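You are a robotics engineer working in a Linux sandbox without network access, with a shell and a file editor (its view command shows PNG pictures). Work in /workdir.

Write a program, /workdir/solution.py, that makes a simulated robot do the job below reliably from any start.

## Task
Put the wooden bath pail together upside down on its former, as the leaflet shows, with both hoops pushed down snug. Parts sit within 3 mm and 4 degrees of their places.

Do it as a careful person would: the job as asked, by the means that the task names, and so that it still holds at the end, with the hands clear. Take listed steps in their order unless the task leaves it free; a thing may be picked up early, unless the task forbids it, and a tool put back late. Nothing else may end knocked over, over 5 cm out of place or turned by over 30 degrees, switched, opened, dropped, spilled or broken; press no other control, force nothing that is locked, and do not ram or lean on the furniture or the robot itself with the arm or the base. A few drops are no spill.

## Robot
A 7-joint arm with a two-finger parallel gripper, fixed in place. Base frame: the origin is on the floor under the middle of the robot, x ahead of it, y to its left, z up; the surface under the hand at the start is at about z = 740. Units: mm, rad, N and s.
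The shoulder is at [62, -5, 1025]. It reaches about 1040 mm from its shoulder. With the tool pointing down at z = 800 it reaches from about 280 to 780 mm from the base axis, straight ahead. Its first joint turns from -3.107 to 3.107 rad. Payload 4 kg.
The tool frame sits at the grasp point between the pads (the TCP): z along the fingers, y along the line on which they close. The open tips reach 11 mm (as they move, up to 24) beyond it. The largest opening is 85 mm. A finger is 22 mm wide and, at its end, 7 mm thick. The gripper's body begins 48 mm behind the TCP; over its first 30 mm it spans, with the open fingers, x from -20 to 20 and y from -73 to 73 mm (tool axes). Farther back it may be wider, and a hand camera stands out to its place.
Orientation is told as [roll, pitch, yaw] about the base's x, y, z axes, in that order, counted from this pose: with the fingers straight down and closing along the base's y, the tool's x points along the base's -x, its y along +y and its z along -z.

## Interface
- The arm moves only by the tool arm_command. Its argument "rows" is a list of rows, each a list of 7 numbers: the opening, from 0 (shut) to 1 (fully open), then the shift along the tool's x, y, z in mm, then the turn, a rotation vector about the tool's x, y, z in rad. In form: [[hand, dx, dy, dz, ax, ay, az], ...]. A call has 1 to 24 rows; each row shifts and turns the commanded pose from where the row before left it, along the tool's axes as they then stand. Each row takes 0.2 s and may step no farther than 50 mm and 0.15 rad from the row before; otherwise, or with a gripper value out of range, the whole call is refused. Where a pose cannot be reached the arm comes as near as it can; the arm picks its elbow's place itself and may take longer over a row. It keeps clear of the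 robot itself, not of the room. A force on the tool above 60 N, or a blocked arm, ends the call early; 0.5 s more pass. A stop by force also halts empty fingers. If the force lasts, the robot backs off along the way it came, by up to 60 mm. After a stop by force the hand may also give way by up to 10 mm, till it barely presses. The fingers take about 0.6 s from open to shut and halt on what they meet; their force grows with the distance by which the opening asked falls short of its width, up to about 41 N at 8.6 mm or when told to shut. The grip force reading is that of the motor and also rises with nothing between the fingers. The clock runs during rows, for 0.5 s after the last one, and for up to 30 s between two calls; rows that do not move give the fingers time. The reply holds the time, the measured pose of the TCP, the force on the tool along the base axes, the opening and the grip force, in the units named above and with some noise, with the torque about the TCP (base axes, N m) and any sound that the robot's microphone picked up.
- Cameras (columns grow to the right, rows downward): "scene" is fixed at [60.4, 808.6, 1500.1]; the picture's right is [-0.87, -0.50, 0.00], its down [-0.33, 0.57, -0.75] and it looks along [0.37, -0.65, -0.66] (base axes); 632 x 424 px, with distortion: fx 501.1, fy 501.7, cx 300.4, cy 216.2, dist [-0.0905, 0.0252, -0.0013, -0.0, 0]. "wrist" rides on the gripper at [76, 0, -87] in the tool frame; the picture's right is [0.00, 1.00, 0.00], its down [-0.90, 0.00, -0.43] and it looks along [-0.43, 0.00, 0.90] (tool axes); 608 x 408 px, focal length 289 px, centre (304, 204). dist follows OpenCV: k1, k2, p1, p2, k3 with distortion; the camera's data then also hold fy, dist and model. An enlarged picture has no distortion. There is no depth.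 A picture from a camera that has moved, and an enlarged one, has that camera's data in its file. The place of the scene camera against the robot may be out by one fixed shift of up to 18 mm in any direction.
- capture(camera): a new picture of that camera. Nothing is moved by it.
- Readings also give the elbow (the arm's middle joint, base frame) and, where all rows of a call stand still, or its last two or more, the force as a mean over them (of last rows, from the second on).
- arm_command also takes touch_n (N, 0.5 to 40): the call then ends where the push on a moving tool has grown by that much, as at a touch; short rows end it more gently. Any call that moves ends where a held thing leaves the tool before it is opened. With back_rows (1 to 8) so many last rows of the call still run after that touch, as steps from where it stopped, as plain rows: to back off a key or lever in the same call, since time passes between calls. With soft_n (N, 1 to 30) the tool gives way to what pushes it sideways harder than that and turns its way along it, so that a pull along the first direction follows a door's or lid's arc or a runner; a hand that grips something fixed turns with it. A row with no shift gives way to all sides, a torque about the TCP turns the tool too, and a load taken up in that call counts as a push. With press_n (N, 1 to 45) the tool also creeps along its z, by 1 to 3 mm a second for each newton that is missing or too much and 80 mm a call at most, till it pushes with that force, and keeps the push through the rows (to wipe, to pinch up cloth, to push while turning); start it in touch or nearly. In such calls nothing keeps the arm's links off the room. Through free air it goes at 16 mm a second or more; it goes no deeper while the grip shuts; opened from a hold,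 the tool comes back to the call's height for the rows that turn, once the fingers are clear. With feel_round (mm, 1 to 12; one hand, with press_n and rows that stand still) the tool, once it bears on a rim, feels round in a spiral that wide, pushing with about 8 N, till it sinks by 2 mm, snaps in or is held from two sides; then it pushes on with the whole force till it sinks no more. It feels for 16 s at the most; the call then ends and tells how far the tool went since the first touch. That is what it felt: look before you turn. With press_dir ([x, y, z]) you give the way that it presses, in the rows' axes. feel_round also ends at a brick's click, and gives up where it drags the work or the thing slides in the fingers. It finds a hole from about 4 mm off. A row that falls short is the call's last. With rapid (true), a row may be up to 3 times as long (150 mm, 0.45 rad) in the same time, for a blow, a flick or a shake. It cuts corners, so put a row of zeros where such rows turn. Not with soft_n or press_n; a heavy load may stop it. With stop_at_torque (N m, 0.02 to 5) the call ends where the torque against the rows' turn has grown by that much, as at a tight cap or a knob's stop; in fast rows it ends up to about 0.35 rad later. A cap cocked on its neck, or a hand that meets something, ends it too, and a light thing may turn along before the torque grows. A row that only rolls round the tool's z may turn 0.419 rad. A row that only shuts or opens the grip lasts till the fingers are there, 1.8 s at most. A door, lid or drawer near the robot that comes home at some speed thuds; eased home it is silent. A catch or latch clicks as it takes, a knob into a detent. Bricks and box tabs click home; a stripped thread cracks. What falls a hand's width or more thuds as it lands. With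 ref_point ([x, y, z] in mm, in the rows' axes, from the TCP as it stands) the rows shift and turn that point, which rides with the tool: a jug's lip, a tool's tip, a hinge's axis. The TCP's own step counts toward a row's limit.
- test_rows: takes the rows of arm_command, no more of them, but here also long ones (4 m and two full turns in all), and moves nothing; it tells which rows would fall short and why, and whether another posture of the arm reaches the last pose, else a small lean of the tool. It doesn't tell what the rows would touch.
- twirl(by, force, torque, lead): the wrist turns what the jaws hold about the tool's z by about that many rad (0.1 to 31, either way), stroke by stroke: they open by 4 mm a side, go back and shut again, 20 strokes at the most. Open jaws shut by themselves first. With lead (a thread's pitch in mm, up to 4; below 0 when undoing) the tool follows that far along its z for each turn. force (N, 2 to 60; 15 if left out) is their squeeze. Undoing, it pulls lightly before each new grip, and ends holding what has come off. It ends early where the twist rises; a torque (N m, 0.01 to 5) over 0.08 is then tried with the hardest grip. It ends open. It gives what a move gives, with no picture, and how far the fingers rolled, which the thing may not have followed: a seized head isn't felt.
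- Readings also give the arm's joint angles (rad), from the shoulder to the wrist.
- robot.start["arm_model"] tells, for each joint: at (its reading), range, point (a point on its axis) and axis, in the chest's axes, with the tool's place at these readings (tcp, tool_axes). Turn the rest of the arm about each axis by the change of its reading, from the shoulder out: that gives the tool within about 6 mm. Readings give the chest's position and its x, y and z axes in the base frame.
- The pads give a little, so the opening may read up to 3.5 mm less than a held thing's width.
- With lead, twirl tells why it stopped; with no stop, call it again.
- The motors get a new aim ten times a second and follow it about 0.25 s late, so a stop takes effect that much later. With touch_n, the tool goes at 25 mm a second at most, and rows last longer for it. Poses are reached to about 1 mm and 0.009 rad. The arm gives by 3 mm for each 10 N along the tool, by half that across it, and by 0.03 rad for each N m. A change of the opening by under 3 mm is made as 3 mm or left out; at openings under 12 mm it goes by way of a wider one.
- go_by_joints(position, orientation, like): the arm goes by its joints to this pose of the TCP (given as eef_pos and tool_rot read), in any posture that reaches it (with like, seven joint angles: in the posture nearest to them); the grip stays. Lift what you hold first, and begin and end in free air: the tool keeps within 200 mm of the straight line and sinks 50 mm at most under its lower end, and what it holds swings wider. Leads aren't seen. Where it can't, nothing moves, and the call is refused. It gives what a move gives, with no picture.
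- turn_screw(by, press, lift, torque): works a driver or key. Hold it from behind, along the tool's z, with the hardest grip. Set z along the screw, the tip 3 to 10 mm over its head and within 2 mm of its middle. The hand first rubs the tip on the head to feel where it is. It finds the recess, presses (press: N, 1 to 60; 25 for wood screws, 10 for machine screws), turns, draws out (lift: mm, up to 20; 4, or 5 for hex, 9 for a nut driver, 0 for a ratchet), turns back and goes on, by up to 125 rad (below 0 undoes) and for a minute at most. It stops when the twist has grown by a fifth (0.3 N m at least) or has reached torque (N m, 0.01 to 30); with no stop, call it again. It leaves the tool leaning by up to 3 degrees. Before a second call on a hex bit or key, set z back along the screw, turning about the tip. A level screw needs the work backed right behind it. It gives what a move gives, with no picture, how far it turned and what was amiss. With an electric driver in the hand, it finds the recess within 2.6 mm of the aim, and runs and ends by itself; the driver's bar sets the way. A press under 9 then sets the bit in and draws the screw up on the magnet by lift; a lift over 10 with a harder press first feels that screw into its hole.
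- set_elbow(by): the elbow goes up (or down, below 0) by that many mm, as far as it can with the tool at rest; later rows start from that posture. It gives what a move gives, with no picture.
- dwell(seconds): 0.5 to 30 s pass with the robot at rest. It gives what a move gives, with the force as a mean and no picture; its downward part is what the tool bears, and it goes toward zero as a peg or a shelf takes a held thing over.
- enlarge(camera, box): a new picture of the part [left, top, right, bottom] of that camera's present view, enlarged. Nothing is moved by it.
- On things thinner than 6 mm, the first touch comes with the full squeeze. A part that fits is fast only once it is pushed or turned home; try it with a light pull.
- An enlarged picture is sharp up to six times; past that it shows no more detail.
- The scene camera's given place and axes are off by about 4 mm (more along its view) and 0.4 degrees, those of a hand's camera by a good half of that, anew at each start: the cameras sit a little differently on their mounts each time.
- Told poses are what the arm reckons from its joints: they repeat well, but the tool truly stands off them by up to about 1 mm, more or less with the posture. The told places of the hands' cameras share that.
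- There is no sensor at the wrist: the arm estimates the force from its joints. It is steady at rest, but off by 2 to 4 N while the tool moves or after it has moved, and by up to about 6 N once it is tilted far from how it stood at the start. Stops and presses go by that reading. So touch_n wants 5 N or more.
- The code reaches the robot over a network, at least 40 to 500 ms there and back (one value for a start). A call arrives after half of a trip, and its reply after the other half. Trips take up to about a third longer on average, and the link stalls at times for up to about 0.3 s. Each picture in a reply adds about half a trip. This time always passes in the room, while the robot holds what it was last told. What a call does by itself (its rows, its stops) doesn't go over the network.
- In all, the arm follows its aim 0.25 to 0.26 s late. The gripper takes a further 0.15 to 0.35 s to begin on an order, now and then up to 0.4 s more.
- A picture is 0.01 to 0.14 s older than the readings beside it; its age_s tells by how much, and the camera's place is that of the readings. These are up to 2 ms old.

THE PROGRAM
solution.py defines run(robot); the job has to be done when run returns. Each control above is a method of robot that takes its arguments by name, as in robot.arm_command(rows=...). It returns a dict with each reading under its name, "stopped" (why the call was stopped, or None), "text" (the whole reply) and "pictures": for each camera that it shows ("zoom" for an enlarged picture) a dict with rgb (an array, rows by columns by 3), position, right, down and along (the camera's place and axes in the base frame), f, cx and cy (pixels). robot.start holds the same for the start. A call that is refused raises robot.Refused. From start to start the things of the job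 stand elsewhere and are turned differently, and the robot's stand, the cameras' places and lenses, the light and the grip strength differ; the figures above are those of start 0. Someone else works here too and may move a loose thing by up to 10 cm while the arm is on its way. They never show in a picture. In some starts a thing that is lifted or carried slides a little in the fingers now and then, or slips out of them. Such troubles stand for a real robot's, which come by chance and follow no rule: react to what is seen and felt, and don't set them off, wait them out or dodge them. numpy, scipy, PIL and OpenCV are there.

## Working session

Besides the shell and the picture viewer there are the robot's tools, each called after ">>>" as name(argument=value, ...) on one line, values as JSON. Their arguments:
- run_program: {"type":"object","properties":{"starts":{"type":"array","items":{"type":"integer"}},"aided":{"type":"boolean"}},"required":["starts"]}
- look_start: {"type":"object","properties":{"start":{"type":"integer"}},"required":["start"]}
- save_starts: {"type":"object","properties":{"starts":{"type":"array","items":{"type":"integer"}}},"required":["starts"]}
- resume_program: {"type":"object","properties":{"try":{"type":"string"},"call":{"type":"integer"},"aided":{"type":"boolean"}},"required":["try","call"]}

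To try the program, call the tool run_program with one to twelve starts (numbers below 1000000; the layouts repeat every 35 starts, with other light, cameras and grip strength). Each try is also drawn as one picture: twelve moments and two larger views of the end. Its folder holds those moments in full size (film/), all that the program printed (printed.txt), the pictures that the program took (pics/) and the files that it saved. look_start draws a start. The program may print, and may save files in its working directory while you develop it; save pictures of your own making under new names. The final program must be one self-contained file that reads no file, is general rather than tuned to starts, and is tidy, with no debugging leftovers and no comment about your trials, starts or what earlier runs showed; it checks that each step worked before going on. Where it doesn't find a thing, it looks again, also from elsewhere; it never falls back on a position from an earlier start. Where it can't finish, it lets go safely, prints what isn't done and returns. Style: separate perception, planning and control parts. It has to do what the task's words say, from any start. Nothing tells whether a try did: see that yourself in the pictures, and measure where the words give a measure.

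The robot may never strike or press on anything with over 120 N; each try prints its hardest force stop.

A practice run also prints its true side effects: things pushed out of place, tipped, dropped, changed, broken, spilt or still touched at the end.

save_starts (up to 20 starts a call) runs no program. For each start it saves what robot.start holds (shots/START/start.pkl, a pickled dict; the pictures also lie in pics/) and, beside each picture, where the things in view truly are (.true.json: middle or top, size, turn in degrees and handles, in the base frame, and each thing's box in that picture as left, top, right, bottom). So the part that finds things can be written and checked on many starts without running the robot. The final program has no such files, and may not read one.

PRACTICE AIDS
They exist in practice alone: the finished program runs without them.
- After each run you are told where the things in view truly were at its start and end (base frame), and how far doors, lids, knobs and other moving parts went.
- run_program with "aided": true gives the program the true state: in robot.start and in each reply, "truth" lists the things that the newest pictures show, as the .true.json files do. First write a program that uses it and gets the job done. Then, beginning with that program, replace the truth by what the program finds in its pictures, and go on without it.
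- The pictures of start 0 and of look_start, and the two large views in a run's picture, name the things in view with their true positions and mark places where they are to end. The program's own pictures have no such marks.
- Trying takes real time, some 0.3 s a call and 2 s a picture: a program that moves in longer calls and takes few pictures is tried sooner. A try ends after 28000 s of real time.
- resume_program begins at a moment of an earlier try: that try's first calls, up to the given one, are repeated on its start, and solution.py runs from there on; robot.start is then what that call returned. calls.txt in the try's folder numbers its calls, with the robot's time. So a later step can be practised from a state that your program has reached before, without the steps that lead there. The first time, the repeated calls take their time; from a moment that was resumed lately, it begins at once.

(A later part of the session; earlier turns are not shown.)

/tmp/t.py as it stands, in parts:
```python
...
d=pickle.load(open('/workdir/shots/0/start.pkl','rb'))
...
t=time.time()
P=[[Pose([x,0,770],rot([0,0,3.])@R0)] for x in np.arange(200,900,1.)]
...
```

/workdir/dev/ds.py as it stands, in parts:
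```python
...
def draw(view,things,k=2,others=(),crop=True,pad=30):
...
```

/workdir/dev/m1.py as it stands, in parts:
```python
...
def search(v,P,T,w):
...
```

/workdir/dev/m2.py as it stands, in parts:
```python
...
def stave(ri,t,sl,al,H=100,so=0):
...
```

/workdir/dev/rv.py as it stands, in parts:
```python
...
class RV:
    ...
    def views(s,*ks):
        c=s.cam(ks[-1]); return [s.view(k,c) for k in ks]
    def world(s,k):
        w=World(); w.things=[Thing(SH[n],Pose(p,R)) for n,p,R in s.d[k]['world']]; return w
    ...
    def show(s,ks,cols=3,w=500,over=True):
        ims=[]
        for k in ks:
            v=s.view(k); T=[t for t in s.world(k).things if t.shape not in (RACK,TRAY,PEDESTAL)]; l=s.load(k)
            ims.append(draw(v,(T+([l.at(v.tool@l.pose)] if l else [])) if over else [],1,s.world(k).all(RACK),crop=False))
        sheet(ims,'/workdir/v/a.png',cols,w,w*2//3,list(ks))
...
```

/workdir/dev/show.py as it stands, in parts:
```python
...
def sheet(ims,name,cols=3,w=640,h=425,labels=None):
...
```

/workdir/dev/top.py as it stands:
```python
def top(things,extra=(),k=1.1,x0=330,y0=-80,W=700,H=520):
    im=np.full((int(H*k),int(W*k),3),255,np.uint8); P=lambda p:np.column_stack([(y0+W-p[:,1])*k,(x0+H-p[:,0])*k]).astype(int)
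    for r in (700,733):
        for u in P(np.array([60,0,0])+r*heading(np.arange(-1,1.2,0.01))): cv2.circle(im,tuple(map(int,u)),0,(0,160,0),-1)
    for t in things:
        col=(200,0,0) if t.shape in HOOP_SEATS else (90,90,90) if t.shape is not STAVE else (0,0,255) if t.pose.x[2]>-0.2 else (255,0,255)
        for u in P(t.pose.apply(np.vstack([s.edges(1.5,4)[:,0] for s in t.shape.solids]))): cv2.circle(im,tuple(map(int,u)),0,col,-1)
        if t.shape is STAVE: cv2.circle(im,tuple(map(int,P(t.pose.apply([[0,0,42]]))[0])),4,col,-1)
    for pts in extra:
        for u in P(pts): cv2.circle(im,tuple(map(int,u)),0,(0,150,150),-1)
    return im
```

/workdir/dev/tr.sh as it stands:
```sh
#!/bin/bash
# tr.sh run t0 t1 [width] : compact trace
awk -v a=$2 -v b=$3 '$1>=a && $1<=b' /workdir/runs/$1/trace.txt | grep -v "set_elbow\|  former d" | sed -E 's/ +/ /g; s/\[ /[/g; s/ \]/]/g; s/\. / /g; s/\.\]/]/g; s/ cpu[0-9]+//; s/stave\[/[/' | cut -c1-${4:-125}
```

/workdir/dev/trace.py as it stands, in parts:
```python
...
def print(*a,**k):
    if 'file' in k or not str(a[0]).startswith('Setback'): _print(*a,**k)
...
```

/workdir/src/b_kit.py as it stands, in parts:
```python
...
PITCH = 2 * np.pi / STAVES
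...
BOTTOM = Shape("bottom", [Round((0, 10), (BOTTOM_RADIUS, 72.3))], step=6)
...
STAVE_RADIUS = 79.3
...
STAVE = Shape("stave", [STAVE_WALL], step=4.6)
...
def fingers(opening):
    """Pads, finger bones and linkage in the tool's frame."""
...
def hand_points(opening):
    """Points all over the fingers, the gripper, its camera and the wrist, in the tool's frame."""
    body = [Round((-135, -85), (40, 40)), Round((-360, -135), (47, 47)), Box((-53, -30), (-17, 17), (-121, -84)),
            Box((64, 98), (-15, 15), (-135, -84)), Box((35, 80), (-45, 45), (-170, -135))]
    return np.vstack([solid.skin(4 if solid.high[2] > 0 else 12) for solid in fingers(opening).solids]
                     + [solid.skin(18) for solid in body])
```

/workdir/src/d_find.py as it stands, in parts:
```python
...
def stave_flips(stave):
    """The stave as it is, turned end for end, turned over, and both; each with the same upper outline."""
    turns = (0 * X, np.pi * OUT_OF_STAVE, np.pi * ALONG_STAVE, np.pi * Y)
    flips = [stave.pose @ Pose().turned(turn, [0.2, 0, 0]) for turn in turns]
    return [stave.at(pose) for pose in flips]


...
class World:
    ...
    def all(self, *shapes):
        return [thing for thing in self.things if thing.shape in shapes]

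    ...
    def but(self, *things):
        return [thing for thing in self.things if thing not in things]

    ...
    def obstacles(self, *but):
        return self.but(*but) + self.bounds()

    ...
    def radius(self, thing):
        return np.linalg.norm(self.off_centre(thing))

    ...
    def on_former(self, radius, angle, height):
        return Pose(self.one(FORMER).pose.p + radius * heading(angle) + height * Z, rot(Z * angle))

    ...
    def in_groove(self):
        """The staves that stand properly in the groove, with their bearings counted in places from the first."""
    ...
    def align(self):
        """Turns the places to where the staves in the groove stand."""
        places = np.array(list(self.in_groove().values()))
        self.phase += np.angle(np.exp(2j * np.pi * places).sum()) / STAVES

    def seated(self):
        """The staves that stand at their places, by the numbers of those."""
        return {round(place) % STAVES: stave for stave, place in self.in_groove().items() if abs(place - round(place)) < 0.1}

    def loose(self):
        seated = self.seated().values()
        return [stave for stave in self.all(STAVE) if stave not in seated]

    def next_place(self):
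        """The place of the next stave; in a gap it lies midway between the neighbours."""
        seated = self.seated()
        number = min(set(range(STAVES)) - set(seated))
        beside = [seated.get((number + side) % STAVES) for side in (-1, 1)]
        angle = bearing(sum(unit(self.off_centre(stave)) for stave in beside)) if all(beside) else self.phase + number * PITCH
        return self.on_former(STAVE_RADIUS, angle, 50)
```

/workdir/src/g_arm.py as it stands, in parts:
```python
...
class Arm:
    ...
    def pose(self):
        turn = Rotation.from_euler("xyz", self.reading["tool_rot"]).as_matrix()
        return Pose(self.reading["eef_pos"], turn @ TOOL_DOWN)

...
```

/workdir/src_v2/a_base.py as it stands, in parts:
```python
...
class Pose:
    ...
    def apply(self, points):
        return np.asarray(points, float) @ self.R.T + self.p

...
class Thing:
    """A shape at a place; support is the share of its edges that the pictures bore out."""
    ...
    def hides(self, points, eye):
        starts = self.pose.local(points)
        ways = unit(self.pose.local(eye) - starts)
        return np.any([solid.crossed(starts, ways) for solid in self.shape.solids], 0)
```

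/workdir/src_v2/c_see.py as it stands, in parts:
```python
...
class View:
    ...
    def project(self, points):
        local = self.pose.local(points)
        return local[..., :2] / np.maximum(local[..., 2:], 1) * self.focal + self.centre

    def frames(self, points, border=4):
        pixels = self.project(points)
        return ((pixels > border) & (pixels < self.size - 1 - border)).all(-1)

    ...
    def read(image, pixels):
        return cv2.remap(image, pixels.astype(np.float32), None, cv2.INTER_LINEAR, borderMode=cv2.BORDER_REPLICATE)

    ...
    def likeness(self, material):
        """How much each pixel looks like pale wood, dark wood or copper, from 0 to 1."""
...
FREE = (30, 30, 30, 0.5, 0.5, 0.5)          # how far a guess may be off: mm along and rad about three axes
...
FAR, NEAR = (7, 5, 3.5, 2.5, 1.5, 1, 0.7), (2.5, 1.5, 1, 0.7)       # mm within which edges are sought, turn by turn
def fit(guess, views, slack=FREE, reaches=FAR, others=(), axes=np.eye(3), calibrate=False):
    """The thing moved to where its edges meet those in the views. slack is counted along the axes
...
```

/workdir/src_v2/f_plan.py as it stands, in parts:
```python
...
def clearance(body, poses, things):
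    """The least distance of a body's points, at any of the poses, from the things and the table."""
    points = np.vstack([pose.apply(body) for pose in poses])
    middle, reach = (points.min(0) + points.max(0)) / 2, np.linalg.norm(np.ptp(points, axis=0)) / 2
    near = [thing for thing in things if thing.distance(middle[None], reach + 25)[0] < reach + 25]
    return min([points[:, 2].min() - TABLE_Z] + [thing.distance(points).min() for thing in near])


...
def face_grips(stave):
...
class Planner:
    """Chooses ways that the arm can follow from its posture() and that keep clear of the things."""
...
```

```bash
cd /workdir && dev/tr.sh 022_start29 205 281 150; cat > /tmp/a.py <<'E'
exec(open('/workdir/dev/rv.py').read().split("if __name__")[0])
r=RV('022_start29'); w=r.world(45); P=Planner(kin,w,lambda:r.d[45]['q'])
w.align(); print(w.seated().keys(),[ (t.pose.p,round(w.radius(t))) for t in w.loose()])
x=min(w.loose(),key=w.radius); O=w.obstacles(x)
print(x.pose.R, w.next_place().p)
for g in face_grips(x)[::2]: print(g.opening,round(g.way.cost,1),[round(clearance(hand_points(g.opening),[g.way.goal],[o]),1) for o in O if o.shape in (BOTTOM,)],round(clearance(hand_points(g.opening),[g.way.goal],O),1),end=' | ')
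r.show([38,39,40,41,42,43],3,520)
E
python3 /tmp/a.py
```

```text
206 holding 9.6 9.2
206 == set_stave_down call 111 pic 35
212 inhand [655.8 137 932.1] t0.6 s0.79 r88.7 y-19 |e[0.8 0 -0.9] t1 y-18 d [-0.5 0.4 2.9] [0.2 -0.3 0.2]
218 ease True [0.3 0.5 -1.2] F [-0.2 -0.1 0.9]
219 ease True [0.3 0 -0.3] F [-0.4 0.5 -0.7]
221 ease True [0.1 0.4 -1.3] F [-1.2 -1.2 1.1]
221 put [646.5 140.6 808] t0.4 s0.79 r79.6 y-18 |e[28.5 40.6 -0] t0 y-54
225 put [646.5 140.8 808] t0.2 s0.79 r79.6 y-18 |e[0.5 -0.2 -0] t0 y-18
225 == move_stave call 124 pic 38
229 confirm [405.1 534.5 795.7] t0.3 s0.72 y-179 |e[0.1 -0.5 -0.3] t0 y-179 d [-0.1 -0.5 -0]
229 take open30 w9.3 cost0.2 z [-9 -0 -100] at [-4.3 0 64.4]
232 ease True [2 1.6 -3.3] F [0 0.1 0.1]
236 holding 9.6 9.2
236 == set_stave_down call 130 pic 39
243 inhand [654.3 194.6 935.3] t0.9 s0.62 r88.7 y18 |e[-0.7 1.6 -2.7] t1 y18 d [-2 -0 -0.8] [0.1 0.6 -0.2]
248 ease True [0.8 1.1 -1.1] F [-0.9 -0.6 0.6]
250 ease True [1.4 1 -0.9] F [-1 0.5 0.7]
251 ease True [1.2 0.4 -0.9] F [-0.6 0.2 0.4]
251 put [647.8 190.4 808] t0.7 s0.62 r80.6 y18 |e[1.8 49.4 -0] t0 y-18
255 put [646.1 188.7 808] t0.1 s0.44 r78.5 y18 |e[1.1 -3.3 -3] t7 y23
255 == review call 143 pic 42
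266 put [646.1 140.7 807.8] t0.3 s0.70 r79.1 y-17 |e[0.1 1.7 -0.2] t0 y-17
266 put [644.9 193.1 810.8] t6.7 s0.73 r78.8 y23 |e[-0.1 1.1 -0.2] t7 y23
266 == move_stave call 149 pic 45
272 confirm [463.9 598.8 795.5] t0.5 s0.72 y-179 |e[-0.1 -0.2 -0.5] t0 y-179 d [-0.3 0 -0.1]
272 take open63 w52.0 cost0.9 z [76 2 -65] at [9.7 -0 13]
275 ease True [2.7 0.7 -3.3] F [-1.4 0.3 2.1]
280 holding 52.8 52.8
280 == set_stave_down call 155 pic 46
dict_keys([0, 1, 2]) [(array([464.19, 598.83, 795.56]), 446), (array([465.17, 473.7 , 795.75]), 326), (array([611.32, 410.88, 762.44]), 248), (array([527.03, 525.79, 756.83]), 363), (array([513.03, 345.35, 752.06]), 189), (array([524.78, 613.88, 750.61]), 450), (array([644.94, 193.14, 810.76]), 79)]
[[ 0.92 -0.39 -0.06]
 [ 0.39  0.91  0.1 ]
 [ 0.02 -0.12  0.99]] [646.53 190.01 807.99]
30 0.0 [np.float64(-0.2)] -0.2 | 30 0.0 [np.float64(-0.2)] -0.2 | 30 1.8 [np.float64(3.3)] 3.3 | 30 1.8 [np.float64(3.3)] 3.3 | 30 2.0 [np.float64(-1.3)] -1.3 | 30 2.0 [np.float64(-1.3)] -1.3 | 30 2.0 [np.float64(0.8)] 0.8 | 30 2.0 [np.float64(0.8)] 0.8 | 30 3.5 [np.float64(-0.3)] -0.3 | 30 3.5 [np.float64(-0.3)] -0.3 | 30 3.5 [np.float64(1.7)] 1.7 | 30 3.5 [np.float64(1.7)] 1.7 | 30 4.3 [np.float64(-1.3)] -1.3 | 30 4.3 [np.float64(-1.3)] -1.3 | 30 4.3 [np.float64(2.5)] 2.5 | 30 4.3 [np.float64(2.5)] 2.5 | 30 7.3 [np.float64(-1.8)] -1.8 | 30 7.3 [np.float64(-1.8)] -1.8 | 30 7.3 [np.float64(2.1)] 2.1 | 30 7.3 [np.float64(2.1)] 2.1 | 
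```

View /workdir/v/a.png

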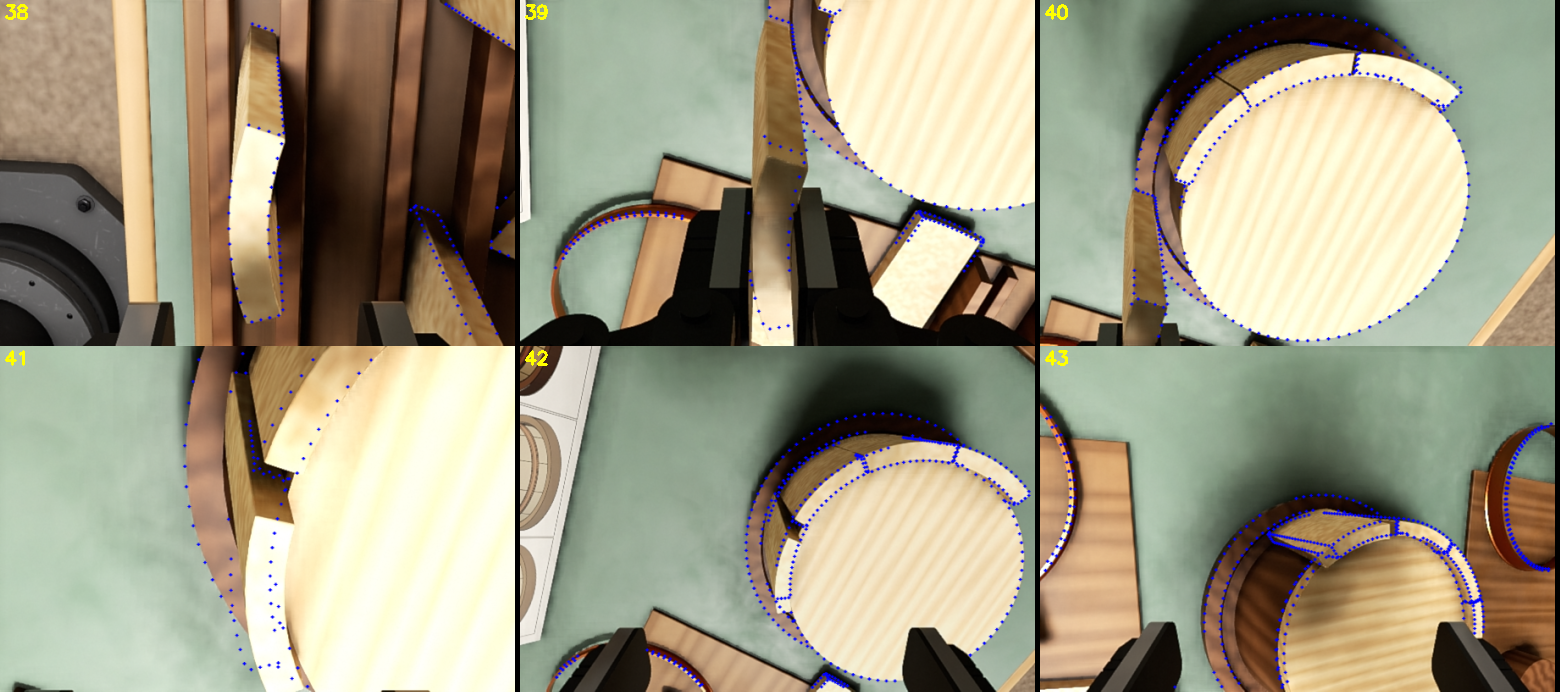

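```bash
cd /workdir && cat > /tmp/a.py <<'E'
import sys,glob,re,numpy as np
np.set_printoptions(suppress=True,precision=1,linewidth=160)
def vec(s): return np.array([float(x) for x in re.findall(r'-?\d+\.?\d*',s)])
for d in sorted(glob.glob(f'/workdir/runs/022_*')+glob.glob(f'/workdir/runs/021_*'),key=lambda d:int(d.split('start')[1])):
    E=np.array([vec(l.split('True')[1].split('F')[0]) for l in open(d+'/trace.txt') if 'ease True' in l])
    if len(E): n=np.linalg.norm(E,axis=1); print(d.split('/')[-1],len(E),'mean',E.mean(0),'sd',E.std(0),'p50 %.1f p90 %.1f max %.1f'%(np.median(n),np.percentile(n,90),n.max()))
E
python3 /tmp/a.py; sed -n 127,131p runs/022_start29/calls.txt | cut -c1-330; ls runs/022_start29 | head
```

```text
021_start0 63 mean [ 0.5 -0.4 -0.3] sd [1.3 1.1 0.9] p50 1.6 p90 3.0 max 4.3
022_start1 67 mean [ 0.3 -0.1  0.5] sd [0.6 0.4 0.9] p50 1.0 p90 1.9 max 2.6
021_start1 61 mean [ 0.  -0.3 -0. ] sd [0.8 0.6 0.9] p50 1.2 p90 2.0 max 3.6
022_start2 67 mean [-0.3 -0.4  0.3] sd [0.5 0.5 0.8] p50 1.0 p90 1.9 max 3.3
021_start2 2 mean [-0.3  0.1 -0.1] sd [0.4 0.1 0.3] p50 0.6 p90 0.8 max 0.8
021_start3 68 mean [ 0.5 -0.2 -0.2] sd [0.6 0.8 1.3] p50 1.3 p90 2.3 max 5.4
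022_start4 67 mean [ 0.  -0.3  0.2] sd [0.7 0.4 1.2] p50 0.9 p90 1.8 max 7.5
022_start5 81 mean [-0.1 -0.1 -0.1] sd [0.5 0.6 0.8] p50 0.9 p90 1.6 max 2.2
021_start5 50 mean [ 0.4 -0.3 -0.2] sd [0.5 0.8 0.6] p50 0.9 p90 2.0 max 2.9
021_start6 64 mean [0.8 0.1 0.3] sd [1.3 0.6 1.3] p50 1.4 p90 3.4 max 5.0
022_start8 63 mean [0.3 0.2 0.3] sd [0.8 0.7 0.7] p50 1.1 p90 2.0 max 3.9
021_start8 48 mean [-1.3  0.5  0.7] sd [1.2 0.6 0.7] p50 1.8 p90 3.2 max 3.8
021_start9 72 mean [-0.2 -0.1  0. ] sd [0.8 0.6 1. ] p50 1.2 p90 2.0 max 3.0
021_start10 73 mean [0.1 0.  0. ] sd [0.7 0.7 0.8] p50 1.1 p90 1.7 max 2.6
022_start16 65 mean [0.2 0.4 0.1] sd [0.5 0.6 1. ] p50 1.2 p90 1.6 max 4.2
022_start19 74 mean [-0.3  0.3 -0.1] sd [0.8 1.1 1.8] p50 1.4 p90 2.4 max 8.5
022_start20 76 mean [ 0.5 -0.3  0.3] sd [0.9 0.6 0.9] p50 1.3 p90 2.3 max 4.0
022_start21 74 mean [-0.1 -0.1  0.3] sd [0.6 0.6 0.8] p50 1.1 p90 1.7 max 3.7
022_start29 298 mean [ 0.5 -0.  -0.5] sd [0.8 0.7 1.3] p50 1.2 p90 2.3 max 8.0
127 230.4 s arm_command
128 232.1 s arm_command
129 233.9 s arm_command
130 236.5 s arm_command
131 241.9 s arm_command
calls.txt
film
film.png
pics
printed.txt
solution.py
trace.txt
views.pkl
```

```bash
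cd /workdir && for r in 022_start29 021_start6; do echo $r; awk '$1<460' runs/$r/trace.txt | grep "ease\|set_elbow\|STOP\|  take" | sed -E 's/ F .*//; s/ +/ /g; s/set_elbow.*/ELBOW/; s/take.*/T/; s/ease True//; s/\[ /[/; s/\. / /g' | awk '{printf "%s; ", $0}'; echo; done | cut -c1-2300; grep -h "ease True" runs/022_*/trace.txt | sed -E 's/ +/ /g' | awk '{gsub(/[\[\]]/," "); if ($6>4.5||$6<-4.5) print}' | head
```

```text
022_start29
12 ELBOW; 69 ELBOW; 78 T; 82  [-0.2 -0.1 -0.2]; 101  [0.4 -0.3 -0.2]; 124  [0.6 -0.2 -0.3]; 140 T; 143  [1.1 0.2 -1.9]; 157  [1 -0 -0.8]; 158  [1.5 -0.5 -0.9]; 159  [0.7 -0.2 -0.4]; 168 T; 171  [1.7 0.4 -2.2]; 189  [0.1 -0.9 -0.5]; 190  [-0.4 -0.6 -1 ]; 191  [-0.1 -1 -1 ]; 199 T; 202  [1.8 0.7 -2.9]; 218  [0.3 0.5 -1.2]; 219  [0.3 0 -0.3]; 221  [0.1 0.4 -1.3]; 229 T; 232  [2 1.6 -3.3]; 248  [0.8 1.1 -1.1]; 250  [1.4 1 -0.9]; 251  [1.2 0.4 -0.9]; 272 T; 275  [2.7 0.7 -3.3]; 288  [1.7 0.4 -2.8]; 289  [1.5 0.6 -2.7]; 291  [1.2 -0 -2.3]; 311 T; 315  [1.7 -0 -3.5]; 327  [1.9 0.2 -3 ]; 328  [2.4 0.4 -3.1]; 330  [2.2 0.8 -0.9]; 349 T; 353  [2 -0.3 -3.3]; 365  [1.9 -0.5 -3.2]; 366  [1.2 -0.2 -3.4]; 368  [0.6 0.5 -2.2]; 372 ELBOW; 390 T; 393  [0.2 0.9 -0.6]; 405  [-0.4 0.6 -0.3]; 406  [-0.3 0.9 -0.8]; 407  [-0.3 1.2 0.1]; 428 T; 432  [0.1 1.5 -0.6]; 444  [-0.8 1 -0.2]; 445  [-0.9 1.1 -0.1]; 446  [-0.9 1.3 -0.2]; 
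021_start6
10 ELBOW; 14 ELBOW; 64 ELBOW; 71 T; 76  [0.8 0.5 -0 ]; 94  [0.3 0.3 -0.7]; 117  [-0.3 0.4 -0.9]; 135  [-0.2 0.7 -1.1]; 144 ELBOW; 154 T; 157  [-0.8 0.4 0.4]; 171  [0.4 0.9 -0.8]; 172  [0.7 -0.1 -0.3]; 173  [0.4 0.1 -0.2]; 182 T; 185  [-0.7 0.2 0.3]; 190 ELBOW; 200 ELBOW; 208  [0.2 0.4 0.1]; 209  [-0.5 -0.4 0.4]; 210  [0.1 -0.2 0.1]; 218 T; 221  [-0 -0.2 0.9]; 237  [0.1 0 0.6]; 238  [0.4 0.1 0.2]; 239  [0.6 0.2 -0.2]; 247 T; 250  [0.1 0 1 ]; 266  [-0.4 0.6 0.6]; 267  [-0.2 0.7 0.9]; 268  [0.1 0.6 1.3]; 276 T; 279  [-1.3 0.2 1 ]; 298  [-0.8 0.3 1.4]; 299  [-0.1 0.6 1.4]; 300  [-0.3 0.4 1.2]; 308 T; 311  [0 -0.4 1.2]; 325  [-0.1 0.8 1.6]; 326  [0.3 0.1 1.9]; 328  [0.2 0.2 1.7]; 336 T; 340  [0 -0.1 2.3]; 353  [-0.5 -0.3 1.3]; 354  [0.3 -0.2 1.5]; 356  [-0.6 -0.5 1.2]; 364 T; 367  [0.6 -0.2 1.9]; 381  [-0.1 0 1.3]; 382  [-0.3 -0.3 1.2]; 383  [0.1 0.2 1.7]; 392 T; 395  [0.6 -1.2 1 ]; 409  [0.1 -1 0.7]; 410  [0.3 -0.5 0.7]; 411  [-0.2 -0.8 0.7]; 432 T; 436  [0.6 -0.3 0.9]; 452  [-0.3 -0.3 1.4]; 454  [0.4 -0 1.1]; 455  [0.5 0.3 1 ]; 
1424 ease True  -1.7 0.8 4.9  F  -5.1 -1.2 6.1 
1926 ease True  0.5 1.3 8.1  F  -0.4 -1.1 10.7 
1927 ease True  0.7 2.1 8.2  F   1.5 1.2 11.5 
1361 ease True   3.6 -0.6 6.6  F   2.4 -2.4 11.2 
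1712 ease True  2.8 0.6 7.5  F   1.2 -0.8 14.1 
2218 ease True   2.8 -0.7 5.7  F   0.8 -0.3 12.  
2348 ease True  2.3 0.5 7.3  F  -1.2 1.2 11.7 
565 ease True   0.7 -1. 7.4  F  -0.7 2.6 10.4 
```

```bash
cd /workdir && dev/tr.sh 022_start19 325 1345 135 | grep -v "confirm\|holding\|== move\|== set\|ease True\|== rev\|put .* r[78][0-9]" | awk '{k=$2$3$4$5; if(k!=p)print; p=k}' | sed -E 's/ d \[.*//' | head -90
```

```text
329 == search_staves call 184 pic 53
329 == overview call 184 pic 53
344 found [568.4 347 798.6] t87.7 s0.50 y9 up |e[-8.6 -2 28.6] t90 y178
357 found [565.6 348.3 787.2] t78.3 s0.42 y-80 up |e[-11.4 -0.7 17.2] t90 y178
363 take open30 w9.3 cost0.2 z [-9 -1 -100] at [-4.3 0 64.4]
368 STOP 204 arm_command stopped in row 6: the held thing left the tool; the commanded pose is [518.3, 425.3, 920.6] [-1.6, 1.4, -2.9] 
370 SETBACK the stave slipped out of the fingers
370 == recover call 204 pic 61
383 put [508.5 487.1 795.7] t0.3 s0.84 y-176 |e[0.5 -0.9 -0.3] t0 y-176
383 put [568.6 490.1 795.8] t0.1 s0.79 y-176 |e[-0.4 -0.9 -0.2] t0 y-176
383 put [639.3 454.3 751.9] t94.9 s0.79 y117 hollow |e[0.3 -0.7 -0.1] t95 y124
383 put [565.8 347.1 785.2] t87.9 s0.42 y166 up |e[-11.2 -1.9 15.2] t90 y178
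383 found [511.8 430.8 795.8] t1.6 s0.86 y-176 |e[-0.2 -0.2 -0.2] t1 y-176
388 take open30 w9.3 cost3.8 z [-9 31 -95] at [-4.2 4.6 66.2]
400 inhand [670.5 139.6 935.3] t0.6 s0.77 r87.7 y88 |e[0.5 -0.4 -0.7] t1 y88
418 take open30 w9.3 cost0.6 z [-9 -1 -100] at [-4.3 0 64.4]
431 inhand [619.3 124.3 934.6] t0.8 s0.80 r88.3 y125 |e[0.3 0.3 -1.4] t1 y125
458 take open30 w9.3 cost2.0 z [-9 10 -99] at [-4.6 0 67.9]
467 inhand [618.7 122.5 935.5] t1.3 s0.79 r87.1 y126 |e[-0.3 0.5 -0.5] t2 y126
486 take open30 w9.3 cost0.4 z [-11 -1 -99] at [-4.3 0 64.4]
497 inhand [585.9 80.2 935.3] t0.8 s0.79 r88.4 y161 |e[-0.1 0.2 -0.7] t1 y161
520 == search_staves call 295 pic 86
520 == overview call 295 pic 86
535 found [566.7 349.1 780.9] t90.3 s0.52 y-2 hollow |e[-11.3 0.1 10.9] t90 y178
549 found [568.2 349.3 777.8] t90.3 s0.51 y-2 hollow |e[-9.8 0.3 7.8] t90 y178
549 == drag call 309 pic 93
556 STOP 313 arm_command stopped in row 3: the force on the tool changed by as much as was aske [565.5, 350.6, 810.5] [-0.1, -0.3, -2.3
558 STOP 314 arm_command stopped in row 3: the force on the tool changed by as much as was aske [567.0, 350.6, 811.4] [-1.1, -1.9, -0.6
559 ease False [-0.2 1.3 8.8] F [-1.1 -1.9 -0.6]
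563 put [568.2 409.3 777.8] t90.3 s0.51 y-2 hollow |e[-9.8 60.3 7.8] t90 y178
574 found [654.8 463.4 751.5] t95.1 s0.74 y122 hollow |e[-0.2 -0.6 -0.5] t95 y123
574 found [577 366.7 793.1] t87.9 s0.49 y29 up |e[-15 -1.3 22.1] t91 y177
583 take open63 w52.0 cost0.3 z [-10 45 -89] at [11 0 11.2]
592 SETBACK the jaws missed the stave
592 == recover call 329 pic 98
602 put [576.9 366.3 793.1] t87.9 s0.44 y29 up |e[-15.1 -1.7 22.1] t91 y177
614 put [576.9 365.9 793.1] t88.0 s0.39 y27 up |e[-15.1 -2.1 22.1] t91 y177
622 take open63 w52.0 cost0.5 z [-10 45 -89] at [11 -0 11.2]
632 SETBACK the jaws missed the stave
632 == recover call 351 pic 105
642 put [577.2 366.3 793] t88.1 s0.42 y26 up |e[-14.8 -1.7 22] t91 y177
652 put [577 365.9 793.1] t88.3 s0.38 y24 up |e[-15 -2.1 22.1] t91 y177
656 take open63 w52.0 cost0.9 z [-10 63 -77] at [9.7 -0 13]
665 SETBACK the jaws missed the stave
665 == recover call 371 pic 112
676 put [577 366 793.4] t88.4 s0.42 y23 up |e[-15 -2 22.4] t91 y177
687 put [577 365.7 793.2] t88.5 s0.40 y21 up |e[-15 -2.3 22.2] t91 y177
696 take open63 w52.0 cost1.1 z [-11 63 -77] at [9.7 0 13]
705 SETBACK the jaws missed the stave
705 == recover call 392 pic 119
716 put [577.5 366.2 793.2] t88.5 s0.39 y21 up |e[-14.5 -1.8 22.2] t91 y177
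726 put [577.3 365.8 793] t88.6 s0.40 y19 up |e[-14.7 -2.2 22] t91 y177
735 take open63 w51.8 cost1.2 z [-2 35 -94] at [11.6 0.9 10]
744 SETBACK the jaws missed the stave
744 == recover call 413 pic 126
754 put [577.6 366.1 792.8] t88.6 s0.38 y19 up |e[-14.4 -1.9 21.8] t90 y177
764 put [577.5 365.9 792.7] t88.6 s0.40 y18 up |e[-14.5 -2.1 21.7] t90 y177
769 take open63 w52.0 cost1.6 z [-11 80 -59] at [7.8 -0 14.8]
778 SETBACK the jaws missed the stave
778 == recover call 433 pic 133
789 put [577.3 366.2 792.7] t88.5 s0.46 y19 up |e[-14.7 -1.8 21.7] t90 y177
802 put [577.5 365.9 792.8] t88.5 s0.39 y20 up |e[-14.5 -2.1 21.8] t90 y177
811 take open63 w52.0 cost1.8 z [-10 5 -99] at [12.3 -0 6.9]
820 SETBACK the jaws missed the stave
820 == recover call 455 pic 140
833 put [654.7 463.1 751.5] t94.9 s0.76 y122 hollow |e[-0.3 -0.9 -0.5] t95 y123
833 put [577.5 366.1 792.9] t88.6 s0.37 y19 up |e[-14.5 -1.9 21.9] t90 y177
844 put [577.5 365.9 792.9] t88.6 s0.41 y18 up |e[-14.5 -2.1 21.9] t90 y177
848 take open62 w51.1 cost1.7 z [-2 35 -94] at [10.7 1 22.1]
857 SETBACK the jaws missed the stave
857 == recover call 476 pic 147
867 put [577.5 365.9 792.9] t88.6 s0.42 y18 up |e[-14.5 -2.1 21.9] t90 y177
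878 put [577.6 366.1 792.7] t88.5 s0.45 y18 up |e[-14.4 -1.9 21.7] t90 y177
885 take open63 w51.9 cost1.8 z [-8 80 -59] at [7.8 0.3 14.8]
894 SETBACK the jaws missed the stave
894 == recover call 496 pic 154
905 put [577.6 366.3 792.7] t88.5 s0.43 y19 up |e[-14.4 -1.7 21.7] t90 y177
917 put [577.5 366.2 792.9] t88.4 s0.48 y20 up |e[-14.5 -1.8 21.9] t90 y177
922 take open62 w50.7 cost2.0 z [-12 45 -88] at [9.2 -0 35.3]
932 SETBACK the jaws missed the stave
932 == recover call 516 pic 161
942 put [577.9 366.1 792.8] t88.4 s0.45 y20 up |e[-14.1 -1.9 21.8] t90 y177
954 put [577.7 366.1 792.7] t88.4 s0.40 y19 up |e[-14.3 -1.9 21.7] t90 y177
960 take open62 w50.7 cost2.1 z [-12 45 -88] at [9.2 -0 35.3]
970 SETBACK the jaws missed the stave
970 == recover call 536 pic 168
980 put [577.7 366.1 792.7] t88.3 s0.46 y19 up |e[-14.3 -1.9 21.7] t90 y177
994 put [577.7 366 792.6] t88.4 s0.40 y19 up |e[-14.3 -2 21.6] t90 y177
999 take open63 w52.0 cost2.3 z [-12 45 -88] at [11 -0 11.2]
1008 SETBACK the jaws missed the stave
```

```bash
cd /workdir && dev/tr.sh 022_start19 255 327 135 | grep -v "ease True"| head -30; python3 dev/rv.py 022_start19 "[57,58,59,90,91,95]" 3 520
```

```text
255 put [744.5 75.4 808] t0.6 s0.88 r78.3 y18 |e[-0.5 -0.6 -0] t0 y17
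255 == move_stave call 141 pic 42
259 confirm [576.5 364.3 796] t0.2 s0.84 y-176 |e[-0.5 -0.7 -0] t0 y-176 d [-0.9 -0.1 -0]
259 take open30 w9.3 cost0.1 z [-9 -1 -100] at [-4.3 0 64.4]
266 holding 9.2 9.2
266 == set_stave_down call 147 pic 43
274 inhand [720.4 122.2 935.5] t0.9 s0.86 r86.8 y53 |e[0.4 0.2 -0.5] t1 y54 d [-0 0.6 -1.2] [0 -0.5 0.2]
283 put [715.2 115.7 808] t0.7 s0.86 r78.5 y54 |e[-29.8 39.7 -0] t0 y17
287 put [717.3 115.5 808] t0.2 s0.93 r79.6 y53 |e[0.3 -0.5 0] t0 y53
287 == move_stave call 160 pic 46
291 confirm [572.7 427.1 795.7] t0.5 s0.75 y-176 |e[-0.3 -0.9 -0.3] t0 y-176 d [-0.5 0.2 -0]
291 take open30 w9.3 cost0.8 z [-9 -1 -100] at [-4.3 0 64.4]
298 holding 9.2 9.2
298 == set_stave_down call 166 pic 47
302 inhand [645.7 139.2 941.2] t27.4 s0.77 r90.8 y92 |e[-27.3 0.2 12.2] t5 y89 d [-23.3 -0 -6.3] [-0.2 -27.2 0]
307 inhand [570.9 364 884.9] t1.9 s0.43 y-177 |e[0.9 -30 -1.1] t32 y-179 d [-0.1 -0 -0] [-0 0.1 -0]
316 put [576.7 364.8 801.1] t2.0 s0.43 y-177 |e[63.7 -59.2 5.1] t0 y-176
320 == review call 178 pic 50
```

View /workdir/v/a.png

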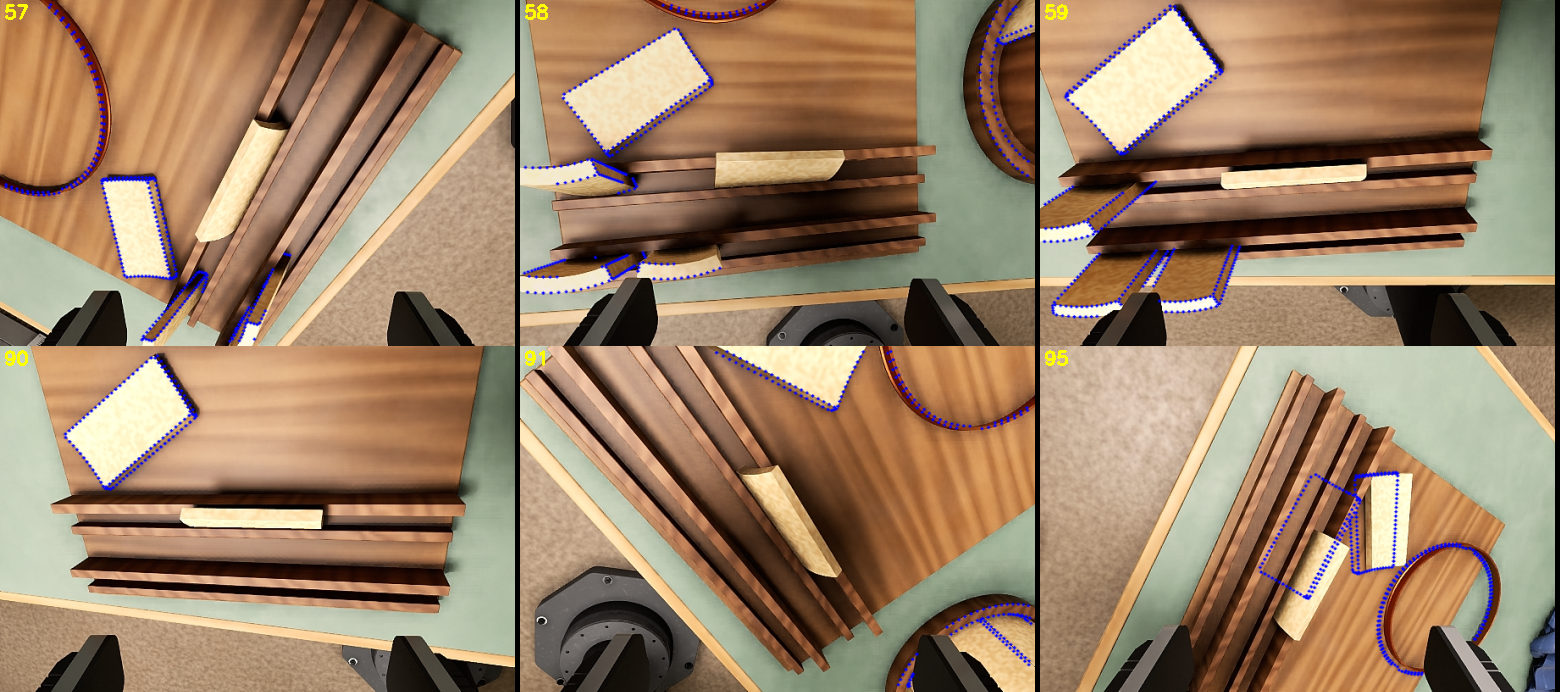

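```bash
cd /workdir && dev/tr.sh 022_start5 1130 1720 135 | grep "found\|SETB\|search_st\|look_ring\|take\|put .* r[78][0-9].*y-12" | head -24; cat > dev/sup.py <<'E'
import sys,glob,re,numpy as np
def vec(s): return np.array([float(x) for x in re.findall(r'-?\d+\.?\d*',s)])
C={}
for d in sum([glob.glob(f'/workdir/runs/{r}_*') for r in sys.argv[1:]],[]):
    ctx=''
    for l in open(d+'/trace.txt'):
        if ' == ' in l: ctx=l.split()[2]
        if ('  put stave' in l and ctx=='review' or '  found stave' in l) and '|e' in l:
            e=np.linalg.norm(vec(re.search(r'\|e\[(.*?)\]',l)[1])); s=float(re.search(r' s([\d.]+)',l)[1]); t=float(re.search(r' t([\d.]+)',l)[1])
            k=('over' if ctx=='overview' else 'close','ring' if ' r' in l.split('|')[0] else 'up' if t<10 else 'lie','ok' if e<4 else 'BAD')
            C.setdefault(k,[]).append(s)
for k in sorted(C): print(*k,len(C[k]),np.percentile(C[k],[0,2,10,50,90,100]).round(2))
E
python3 dev/sup.py 021 022
```

```text
1135 take open30 w9.3 cost0.2 z [8 -0 -100] at [-4.3 0 64.4]
1141 SETBACK the stave slipped out of the fingers
1152 == search_staves call 603 pic 196
1166 SETBACK a stave is not found
1184 == search_staves call 619 pic 203
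1241 found [426.7 287.8 795.4] t36.6 s0.86 y3 up |e[0.7 -0.2 0.4] t37 y2
1326 take open30 w9.3 cost7.5 z [61 -16 -78] at [-6.9 23.6 65.5]
1353 == search_staves call 709 pic 242
1366 SETBACK a stave is not found
1378 == search_staves call 724 pic 249
1500 SETBACK a stave is not found
1514 == search_staves call 796 pic 284
1647 found [517.9 -70.3 808.2] t0.4 s0.64 r81.4 y-129 |e[27.9 -40.3 0.2] t0 y-162
1647 == look_ring_over call 863 pic 316
1664 put [518.9 -69 808.1] t0.4 s0.42 r79.8 y-128 |e[-46.1 15 0.1] t0 y-90
1664 == take_round call 872 pic 320
1678 take open22 w3.5 cost0.1 z [6 6 -100] at [61.5 61.5 26.9]
close lie BAD 59 [0.37 0.38 0.39 0.43 0.52 0.57]
close lie ok 114 [0.46 0.58 0.64 0.76 0.88 0.97]
close ring BAD 2 [0.42 0.42 0.44 0.53 0.62 0.64]
close ring ok 224 [0.42 0.51 0.63 0.75 0.84 0.89]
close up ok 269 [0.61 0.63 0.68 0.75 0.81 0.86]
over lie BAD 11 [0.43 0.43 0.44 0.5  0.63 0.7 ]
over lie ok 2 [0.46 0.46 0.47 0.51 0.55 0.56]
over ring ok 1 [0.55 0.55 0.55 0.55 0.55 0.55]
```

```bash
cd /workdir && cat > /tmp/a.py <<'E'
exec(open('/workdir/dev/rv.py').read().split("if __name__")[0])
import re
def paleness(stave,views):
    points=stave.pose.apply(STAVE.core); points=points[points[:,2]>points[:,2].max()-3]
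    return [float(v.read(v.likeness('pale'),v.project(points)[None]).mean()) for v in views if v.frames(points).all() and not v.fingers.hides(points,v.pose.p).any()]
T,F=[],[]
for d in sorted(glob.glob('/workdir/runs/022_*')):
    L=open(d+'/trace.txt').read(); r=RV(d.split('/')[-1])
    ks=[int(m) for m in re.findall(r'== review call \d+ pic (\d+)',L)]
    for k in ks[:6]+ks[6:][-8:]:
        if k+3>len(r.d): continue
        vs=r.views(k,k+1,k+2); w=r.world(min(k+4,len(r.d)-1)); tr=[np.array(x['centre']) for j in range(3) for x in r.d[k+j]['truth'] if 'pail stave' in x['name']]
        if not tr: continue
        for s in w.all(STAVE):
            if min(np.linalg.norm(c-s.pose.p) for c in tr)<3:
                p=paleness(s,vs)
                if len(p)>1: T.append((np.mean(p),min(p),w.radius(s)<90,s.pose.z[2]))
        for n in range(10):
            s=Thing(STAVE,w.on_former(STAVE_RADIUS,-np.pi/2+n*PITCH,50)); p=paleness(s,vs)
            if len(p)>1 and min(np.linalg.norm(c-s.pose.p) for c in tr)>30 and len(w.in_groove())>3:
                F.append((np.mean(p),min(p),fit(s,vs,FREE,FAR,w.things).support))
T,F=np.array(T),np.array(F); P=lambda a:np.percentile(a,[0,2,10,50,90,100]).round(2)
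for n,m in (('ring',T[:,2]>0),('up',(T[:,2]==0)&(T[:,3]>.9)),('lie',T[:,3]<.9)): print(n,m.sum(),P(T[m,0]),P(T[m,1]))
print('gap',len(F),P(F[:,0]),P(F[:,1]),P(F[:,2]))
E
python3 /tmp/a.py
```

```text
ring 110 [0.59 0.66 0.85 1.   1.   1.  ] [0.   0.03 0.62 1.   1.   1.  ]
up 98 [0.6  0.69 0.95 1.   1.   1.  ] [0.09 0.2  0.88 0.99 1.   1.  ]
lie 39 [0.52 0.65 0.76 0.94 1.   1.  ] [0.09 0.35 0.58 0.88 1.   1.  ]
gap 5 [0.07 0.07 0.09 0.29 0.51 0.57] [0.   0.   0.   0.   0.17 0.28] [0.34 0.34 0.36 0.5  0.81 0.84]
```

```bash
cd /workdir && f(){ echo "--$1"; dev/tr.sh 022_start$1 $2 $3 150 | grep -v "== \(move\|rec\)\|put .* r[78][0-9]\|put .* t0\.[0-9] "; }; f 4 495 585; f 20 522 590; f 21 630 670; f 19 1285 1336;  f 19 1400 1446
```

```text
--4
503 == search_staves call 287 pic 79
503 == overview call 287 pic 79
518 found [636.9 392.1 766.9] t100.6 s0.70 y107 up |e[-15.1 4.1 14.9] t95 y-30
518 == review call 295 pic 83
531 found [638.9 394.8 754.8] t95.6 s0.51 y6 hollow |e[-13.1 6.8 2.8] t95 y-30
537 confirm [638.8 394.2 754.8] t95.7 s0.51 y2 hollow |e[-13.2 6.2 2.8] t95 y-30 d [-0 -0.6 -0]
537 take open63 w51.8 cost2.4 z [36 -21 -91] at [-16.1 -1.2 12.1]
540 ease True [0.1 -0.2 -0] F [0.3 1.5 -0.3]
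545 holding 50.8 50.8
545 == set_stave_down call 307 pic 87
552 inhand [556.2 419.1 885] t1.9 s0.34 y-2 |e[-0.8 0.1 12] t2 y3 d [-0.5 0.6 3.7] [-0.3 3.7 -0.3]
557 inhand [491.8 420.2 882.5] t5.2 s0.36 y-3 |e[-0.2 0.2 8.5] t5 y3 d [-4 1.1 0.9] [-1.4 -3.1 -0.9]
563 ease True [-0.3 0 0] F [1.3 4.4 -0.9]
564 ease True [-0.1 -0.8 -0.3] F [1 4.8 -1.3]
565 ease True [0.7 -1 7.4] F [-0.7 2.6 10.4]
565 put [489.4 441.9 804.5] t1.3 s0.36 y-2 |e[-2.6 21.9 -69.5] t5 y3
570 == review call 319 pic 89
--20
530 put [609.6 438.4 751.4] t85.6 s0.46 y157 up |e[-2.4 -1.6 -0.6] t95 y90
536 confirm [609.4 437 751.4] t85.7 s0.46 y157 up |e[-2.6 -3 -0.6] t95 y90 d [-0.2 -1.4 -0]
536 take open57 w51.1 cost3.1 z [0 42 -91] at [14.7 -2.6 13.5]
539 ease True [1.3 0.1 0.5] F [0.7 0.1 -0.1]
544 holding 51.6 51.6
544 == set_stave_down call 301 pic 85
548 inhand [487.4 363.4 887.4] t1.7 s0.27 y179 |e[-1.6 0.4 3.4] t8 y-12 d [0.1 0.1 0.1] [0.1 -0 0.2]
548 SETBACK the stave is not seen in the fingers
550 == review call 304 pic 86
561 == set_stave_down call 311 pic 89
565 inhand [547.6 360.7 885.8] t2.4 s0.47 y-180 |e[1.6 -1.3 2.8] t7 y-12 d [1 0.9 3.5] [1.2 -0 0]
571 ease True [-0.3 0.4 0.9] F [0.4 2.4 2.9]
572 ease True [-0.2 -0.1 1.4] F [0 2.8 4.8]
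572 STOP 318 arm_command stopped in row 4: the held thing left the tool; the commanded pose is [531.8, 368.4, 810.9] [-0.7, 2.5, -0.1] 42.4
573 SETBACK the stave slipped out of the fingers
575 == review call 319 pic 90
586 found [603.2 352.6 768.9] t115.1 s0.64 y175 hollow |e[0.2 0.6 -0.1] t115 y173
586 == review call 325 pic 93
--21
637 put [440.3 90.3 756.5] t86.1 s0.90 y-92 up |e[-0.7 0.3 0.5] t86 y-93
642 confirm [440.4 90.5 756.4] t86.5 s0.90 y-94 up |e[-0.6 0.5 0.4] t86 y-93 d [0.1 0.1 -0.1]
642 take open62 w50.5 cost1.9 z [6 23 -97] at [12.7 2.7 7]
646 ease True [-0.3 0.1 1] F [-2.5 -2.5 -0.7]
654 SETBACK the jaws missed the stave
655 == review call 326 pic 87
669 put [440.2 90.2 756.3] t86.2 s0.78 y-94 up |e[-0.8 0.2 0.3] t86 y-94
669 == review call 332 pic 90
--19
1286 found [640 439.5 751.9] t94.8 s0.70 y110 hollow |e[-0 -0.5 -0.1] t95 y110
1286 found [578.7 368.8 779.2] t89.4 s0.50 y-1 hollow |e[-11.3 -0.2 8.2] t90 y177
1295 confirm [640 438.9 751.8] t94.7 s0.70 y109 hollow |e[-0 -1.1 -0.2] t95 y110 d [-0 -0.5 -0]
1295 take open57 w50.7 cost5.9 z [-20 55 -81] at [-20.9 0 42.3]
1299 ease True [0.7 -0.7 0.1] F [0.4 -0.7 -0.3]
1303 holding 50.0 50.0
1303 == set_stave_down call 712 pic 231
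1308 inhand [544 361.4 883.2] t0.6 s0.96 y4 |e[1 -0.6 -0.8] t0 y4 d [-0.8 0.3 3.9] [0.3 2.3 -0.2]
1312 STOP 717 arm_command stopped in row 5: the force on the tool changed by as much as was aske [522.0, 359.8, 868.2] [1.1, -0.8, -2.5] 50.4
1314 STOP 718 arm_command stopped in row 3: the force on the tool changed by as much as was aske [522.0, 360.5, 868.0] [1.2, -0.1, -0.8] 50.4
1315 ease False [3.3 0.2 9.3] F [1.2 -0.1 -0.8]
1315 SETBACK something is in the way
1317 == review call 719 pic 232
1325 put [579.6 369.7 779.3] t89.5 s0.41 y-1 hollow |e[-10.4 0.7 8.3] t90 y177
1325 == set_stave_down call 725 pic 235
1329 inhand [539.8 382 889.9] t5.3 s0.94 y7 |e[0.8 -0 -1.1] t6 y7 d [3.1 0.3 -2.4] [2.5 -3.4 -1.7]
1333 STOP 730 arm_command stopped in row 5: the held thing left the tool; the commanded pose is [515.5, 382.7, 854.1] [0.1, -0.5, -1.0] 42.8
1334 SETBACK the stave slipped out of the fingers
1336 == review call 731 pic 236
--19
1403 found [579.6 385.9 787] t46.7 s0.74 y3 hollow |e[0.6 -0.1 -0] t47 y4
1403 == review call 765 pic 252
1416 put [579.4 385.7 786.8] t46.7 s0.76 y4 hollow |e[0.4 -0.3 -0.2] t47 y4
1420 confirm [580.2 385.7 786.7] t45.8 s0.76 y4 hollow |e[1.2 -0.3 -0.3] t47 y4 d [0.8 -0 -0]
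1420 take open63 w52.0 cost0.4 z [41 3 -91] at [-8.5 -0 9.5]
1424 ease True [-1.7 0.8 4.9] F [-5.1 -1.2 6.1]
1428 holding 52.0 52.0
1428 == set_stave_down call 777 pic 256
1432 inhand [600.2 407.8 884.6] t10.4 s0.46 y3 |e[-10.8 -2.2 3.6] t3 y-3 d [-0.5 -0.1 2.3] [-0.5 -8.4 0.3]
1436 inhand [606.7 451.7 884.5] t7.7 s0.64 y2 |e[0.7 -0.3 0.5] t8 y-2 d [1.5 -0.5 11.6] [-1.2 9.5 2.3]
1440 inhand [598.2 408.3 885.8] t1.9 s0.89 y1 |e[1.2 -0.7 -0.2] t2 y0 d [-0 -0.3 0] [-3.1 0.2 1.5]
1445 STOP 786 arm_command stopped in row 3: the held thing left the tool; the commanded pose is [574.8, 424.3, 834.7] [0.4, -0.3, -2.0] 46.4
1446 SETBACK the stave slipped out of the fingers
```

```bash
cd /workdir && grep -n "== review" runs/022_start20/trace.txt | sed -n 1,8p; cat > /tmp/a.py <<'E'
exec(open('/workdir/dev/rv.py').read().split("if __name__")[0])
ims=[]
for run,ks,k in (('022_start4',(83,84,85),86),('022_start20',(81,82,83),84)):
    r=RV(run); vs=r.views(*ks); w=r.world(k); s=min([t for t in w.all(STAVE) if t.pose.z[2]<.5],key=lambda t:t.pose.p[0]*0+abs(t.pose.p[1]-410)); O=w.but(s)
    print(run,s.pose.p,[ (f.pose.p.round(),round(f.support,2),round(f.pose.x[2],1)) for f in [fit(f,vs,FREE,FAR[1:],O) for f in stave_flips(s)]])
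    ims+=[draw(v,[s],2,O,pad=90) for v in vs]
sheet(ims,'/workdir/v/a.png',3,480,400,list(range(6)))
E
python3 /tmp/a.py
```

```text
12:37 == review call 20 pic 9 cpu8
24:77 == review call 36 pic 17 cpu18
128:349 == review call 196 pic 57 cpu25
141:391 == review call 218 pic 62 cpu26
157:436 == review call 243 pic 69 cpu28
170:479 == review call 265 pic 74 cpu29
186:520 == review call 289 pic 81 cpu31
197:550 == review call 304 pic 86 cpu32
022_start4 [638.87 394.81 754.83] [(array([638., 394., 755.]), 0.33, np.float64(-1.0)), (array([639., 393., 750.]), 0.31, np.float64(-0.9)), (array([636., 395., 748.]), 0.62, np.float64(0.9)), (array([639., 395., 752.]), 0.4, np.float64(1.0))]
022_start20 [609.6  438.43 751.42] [(array([610., 440., 752.]), 0.48, np.float64(1.0)), (array([609., 439., 752.]), 0.44, np.float64(1.0)), (array([611., 440., 752.]), 0.57, np.float64(-1.0)), (array([610., 439., 752.]), 0.39, np.float64(-1.0))]
```

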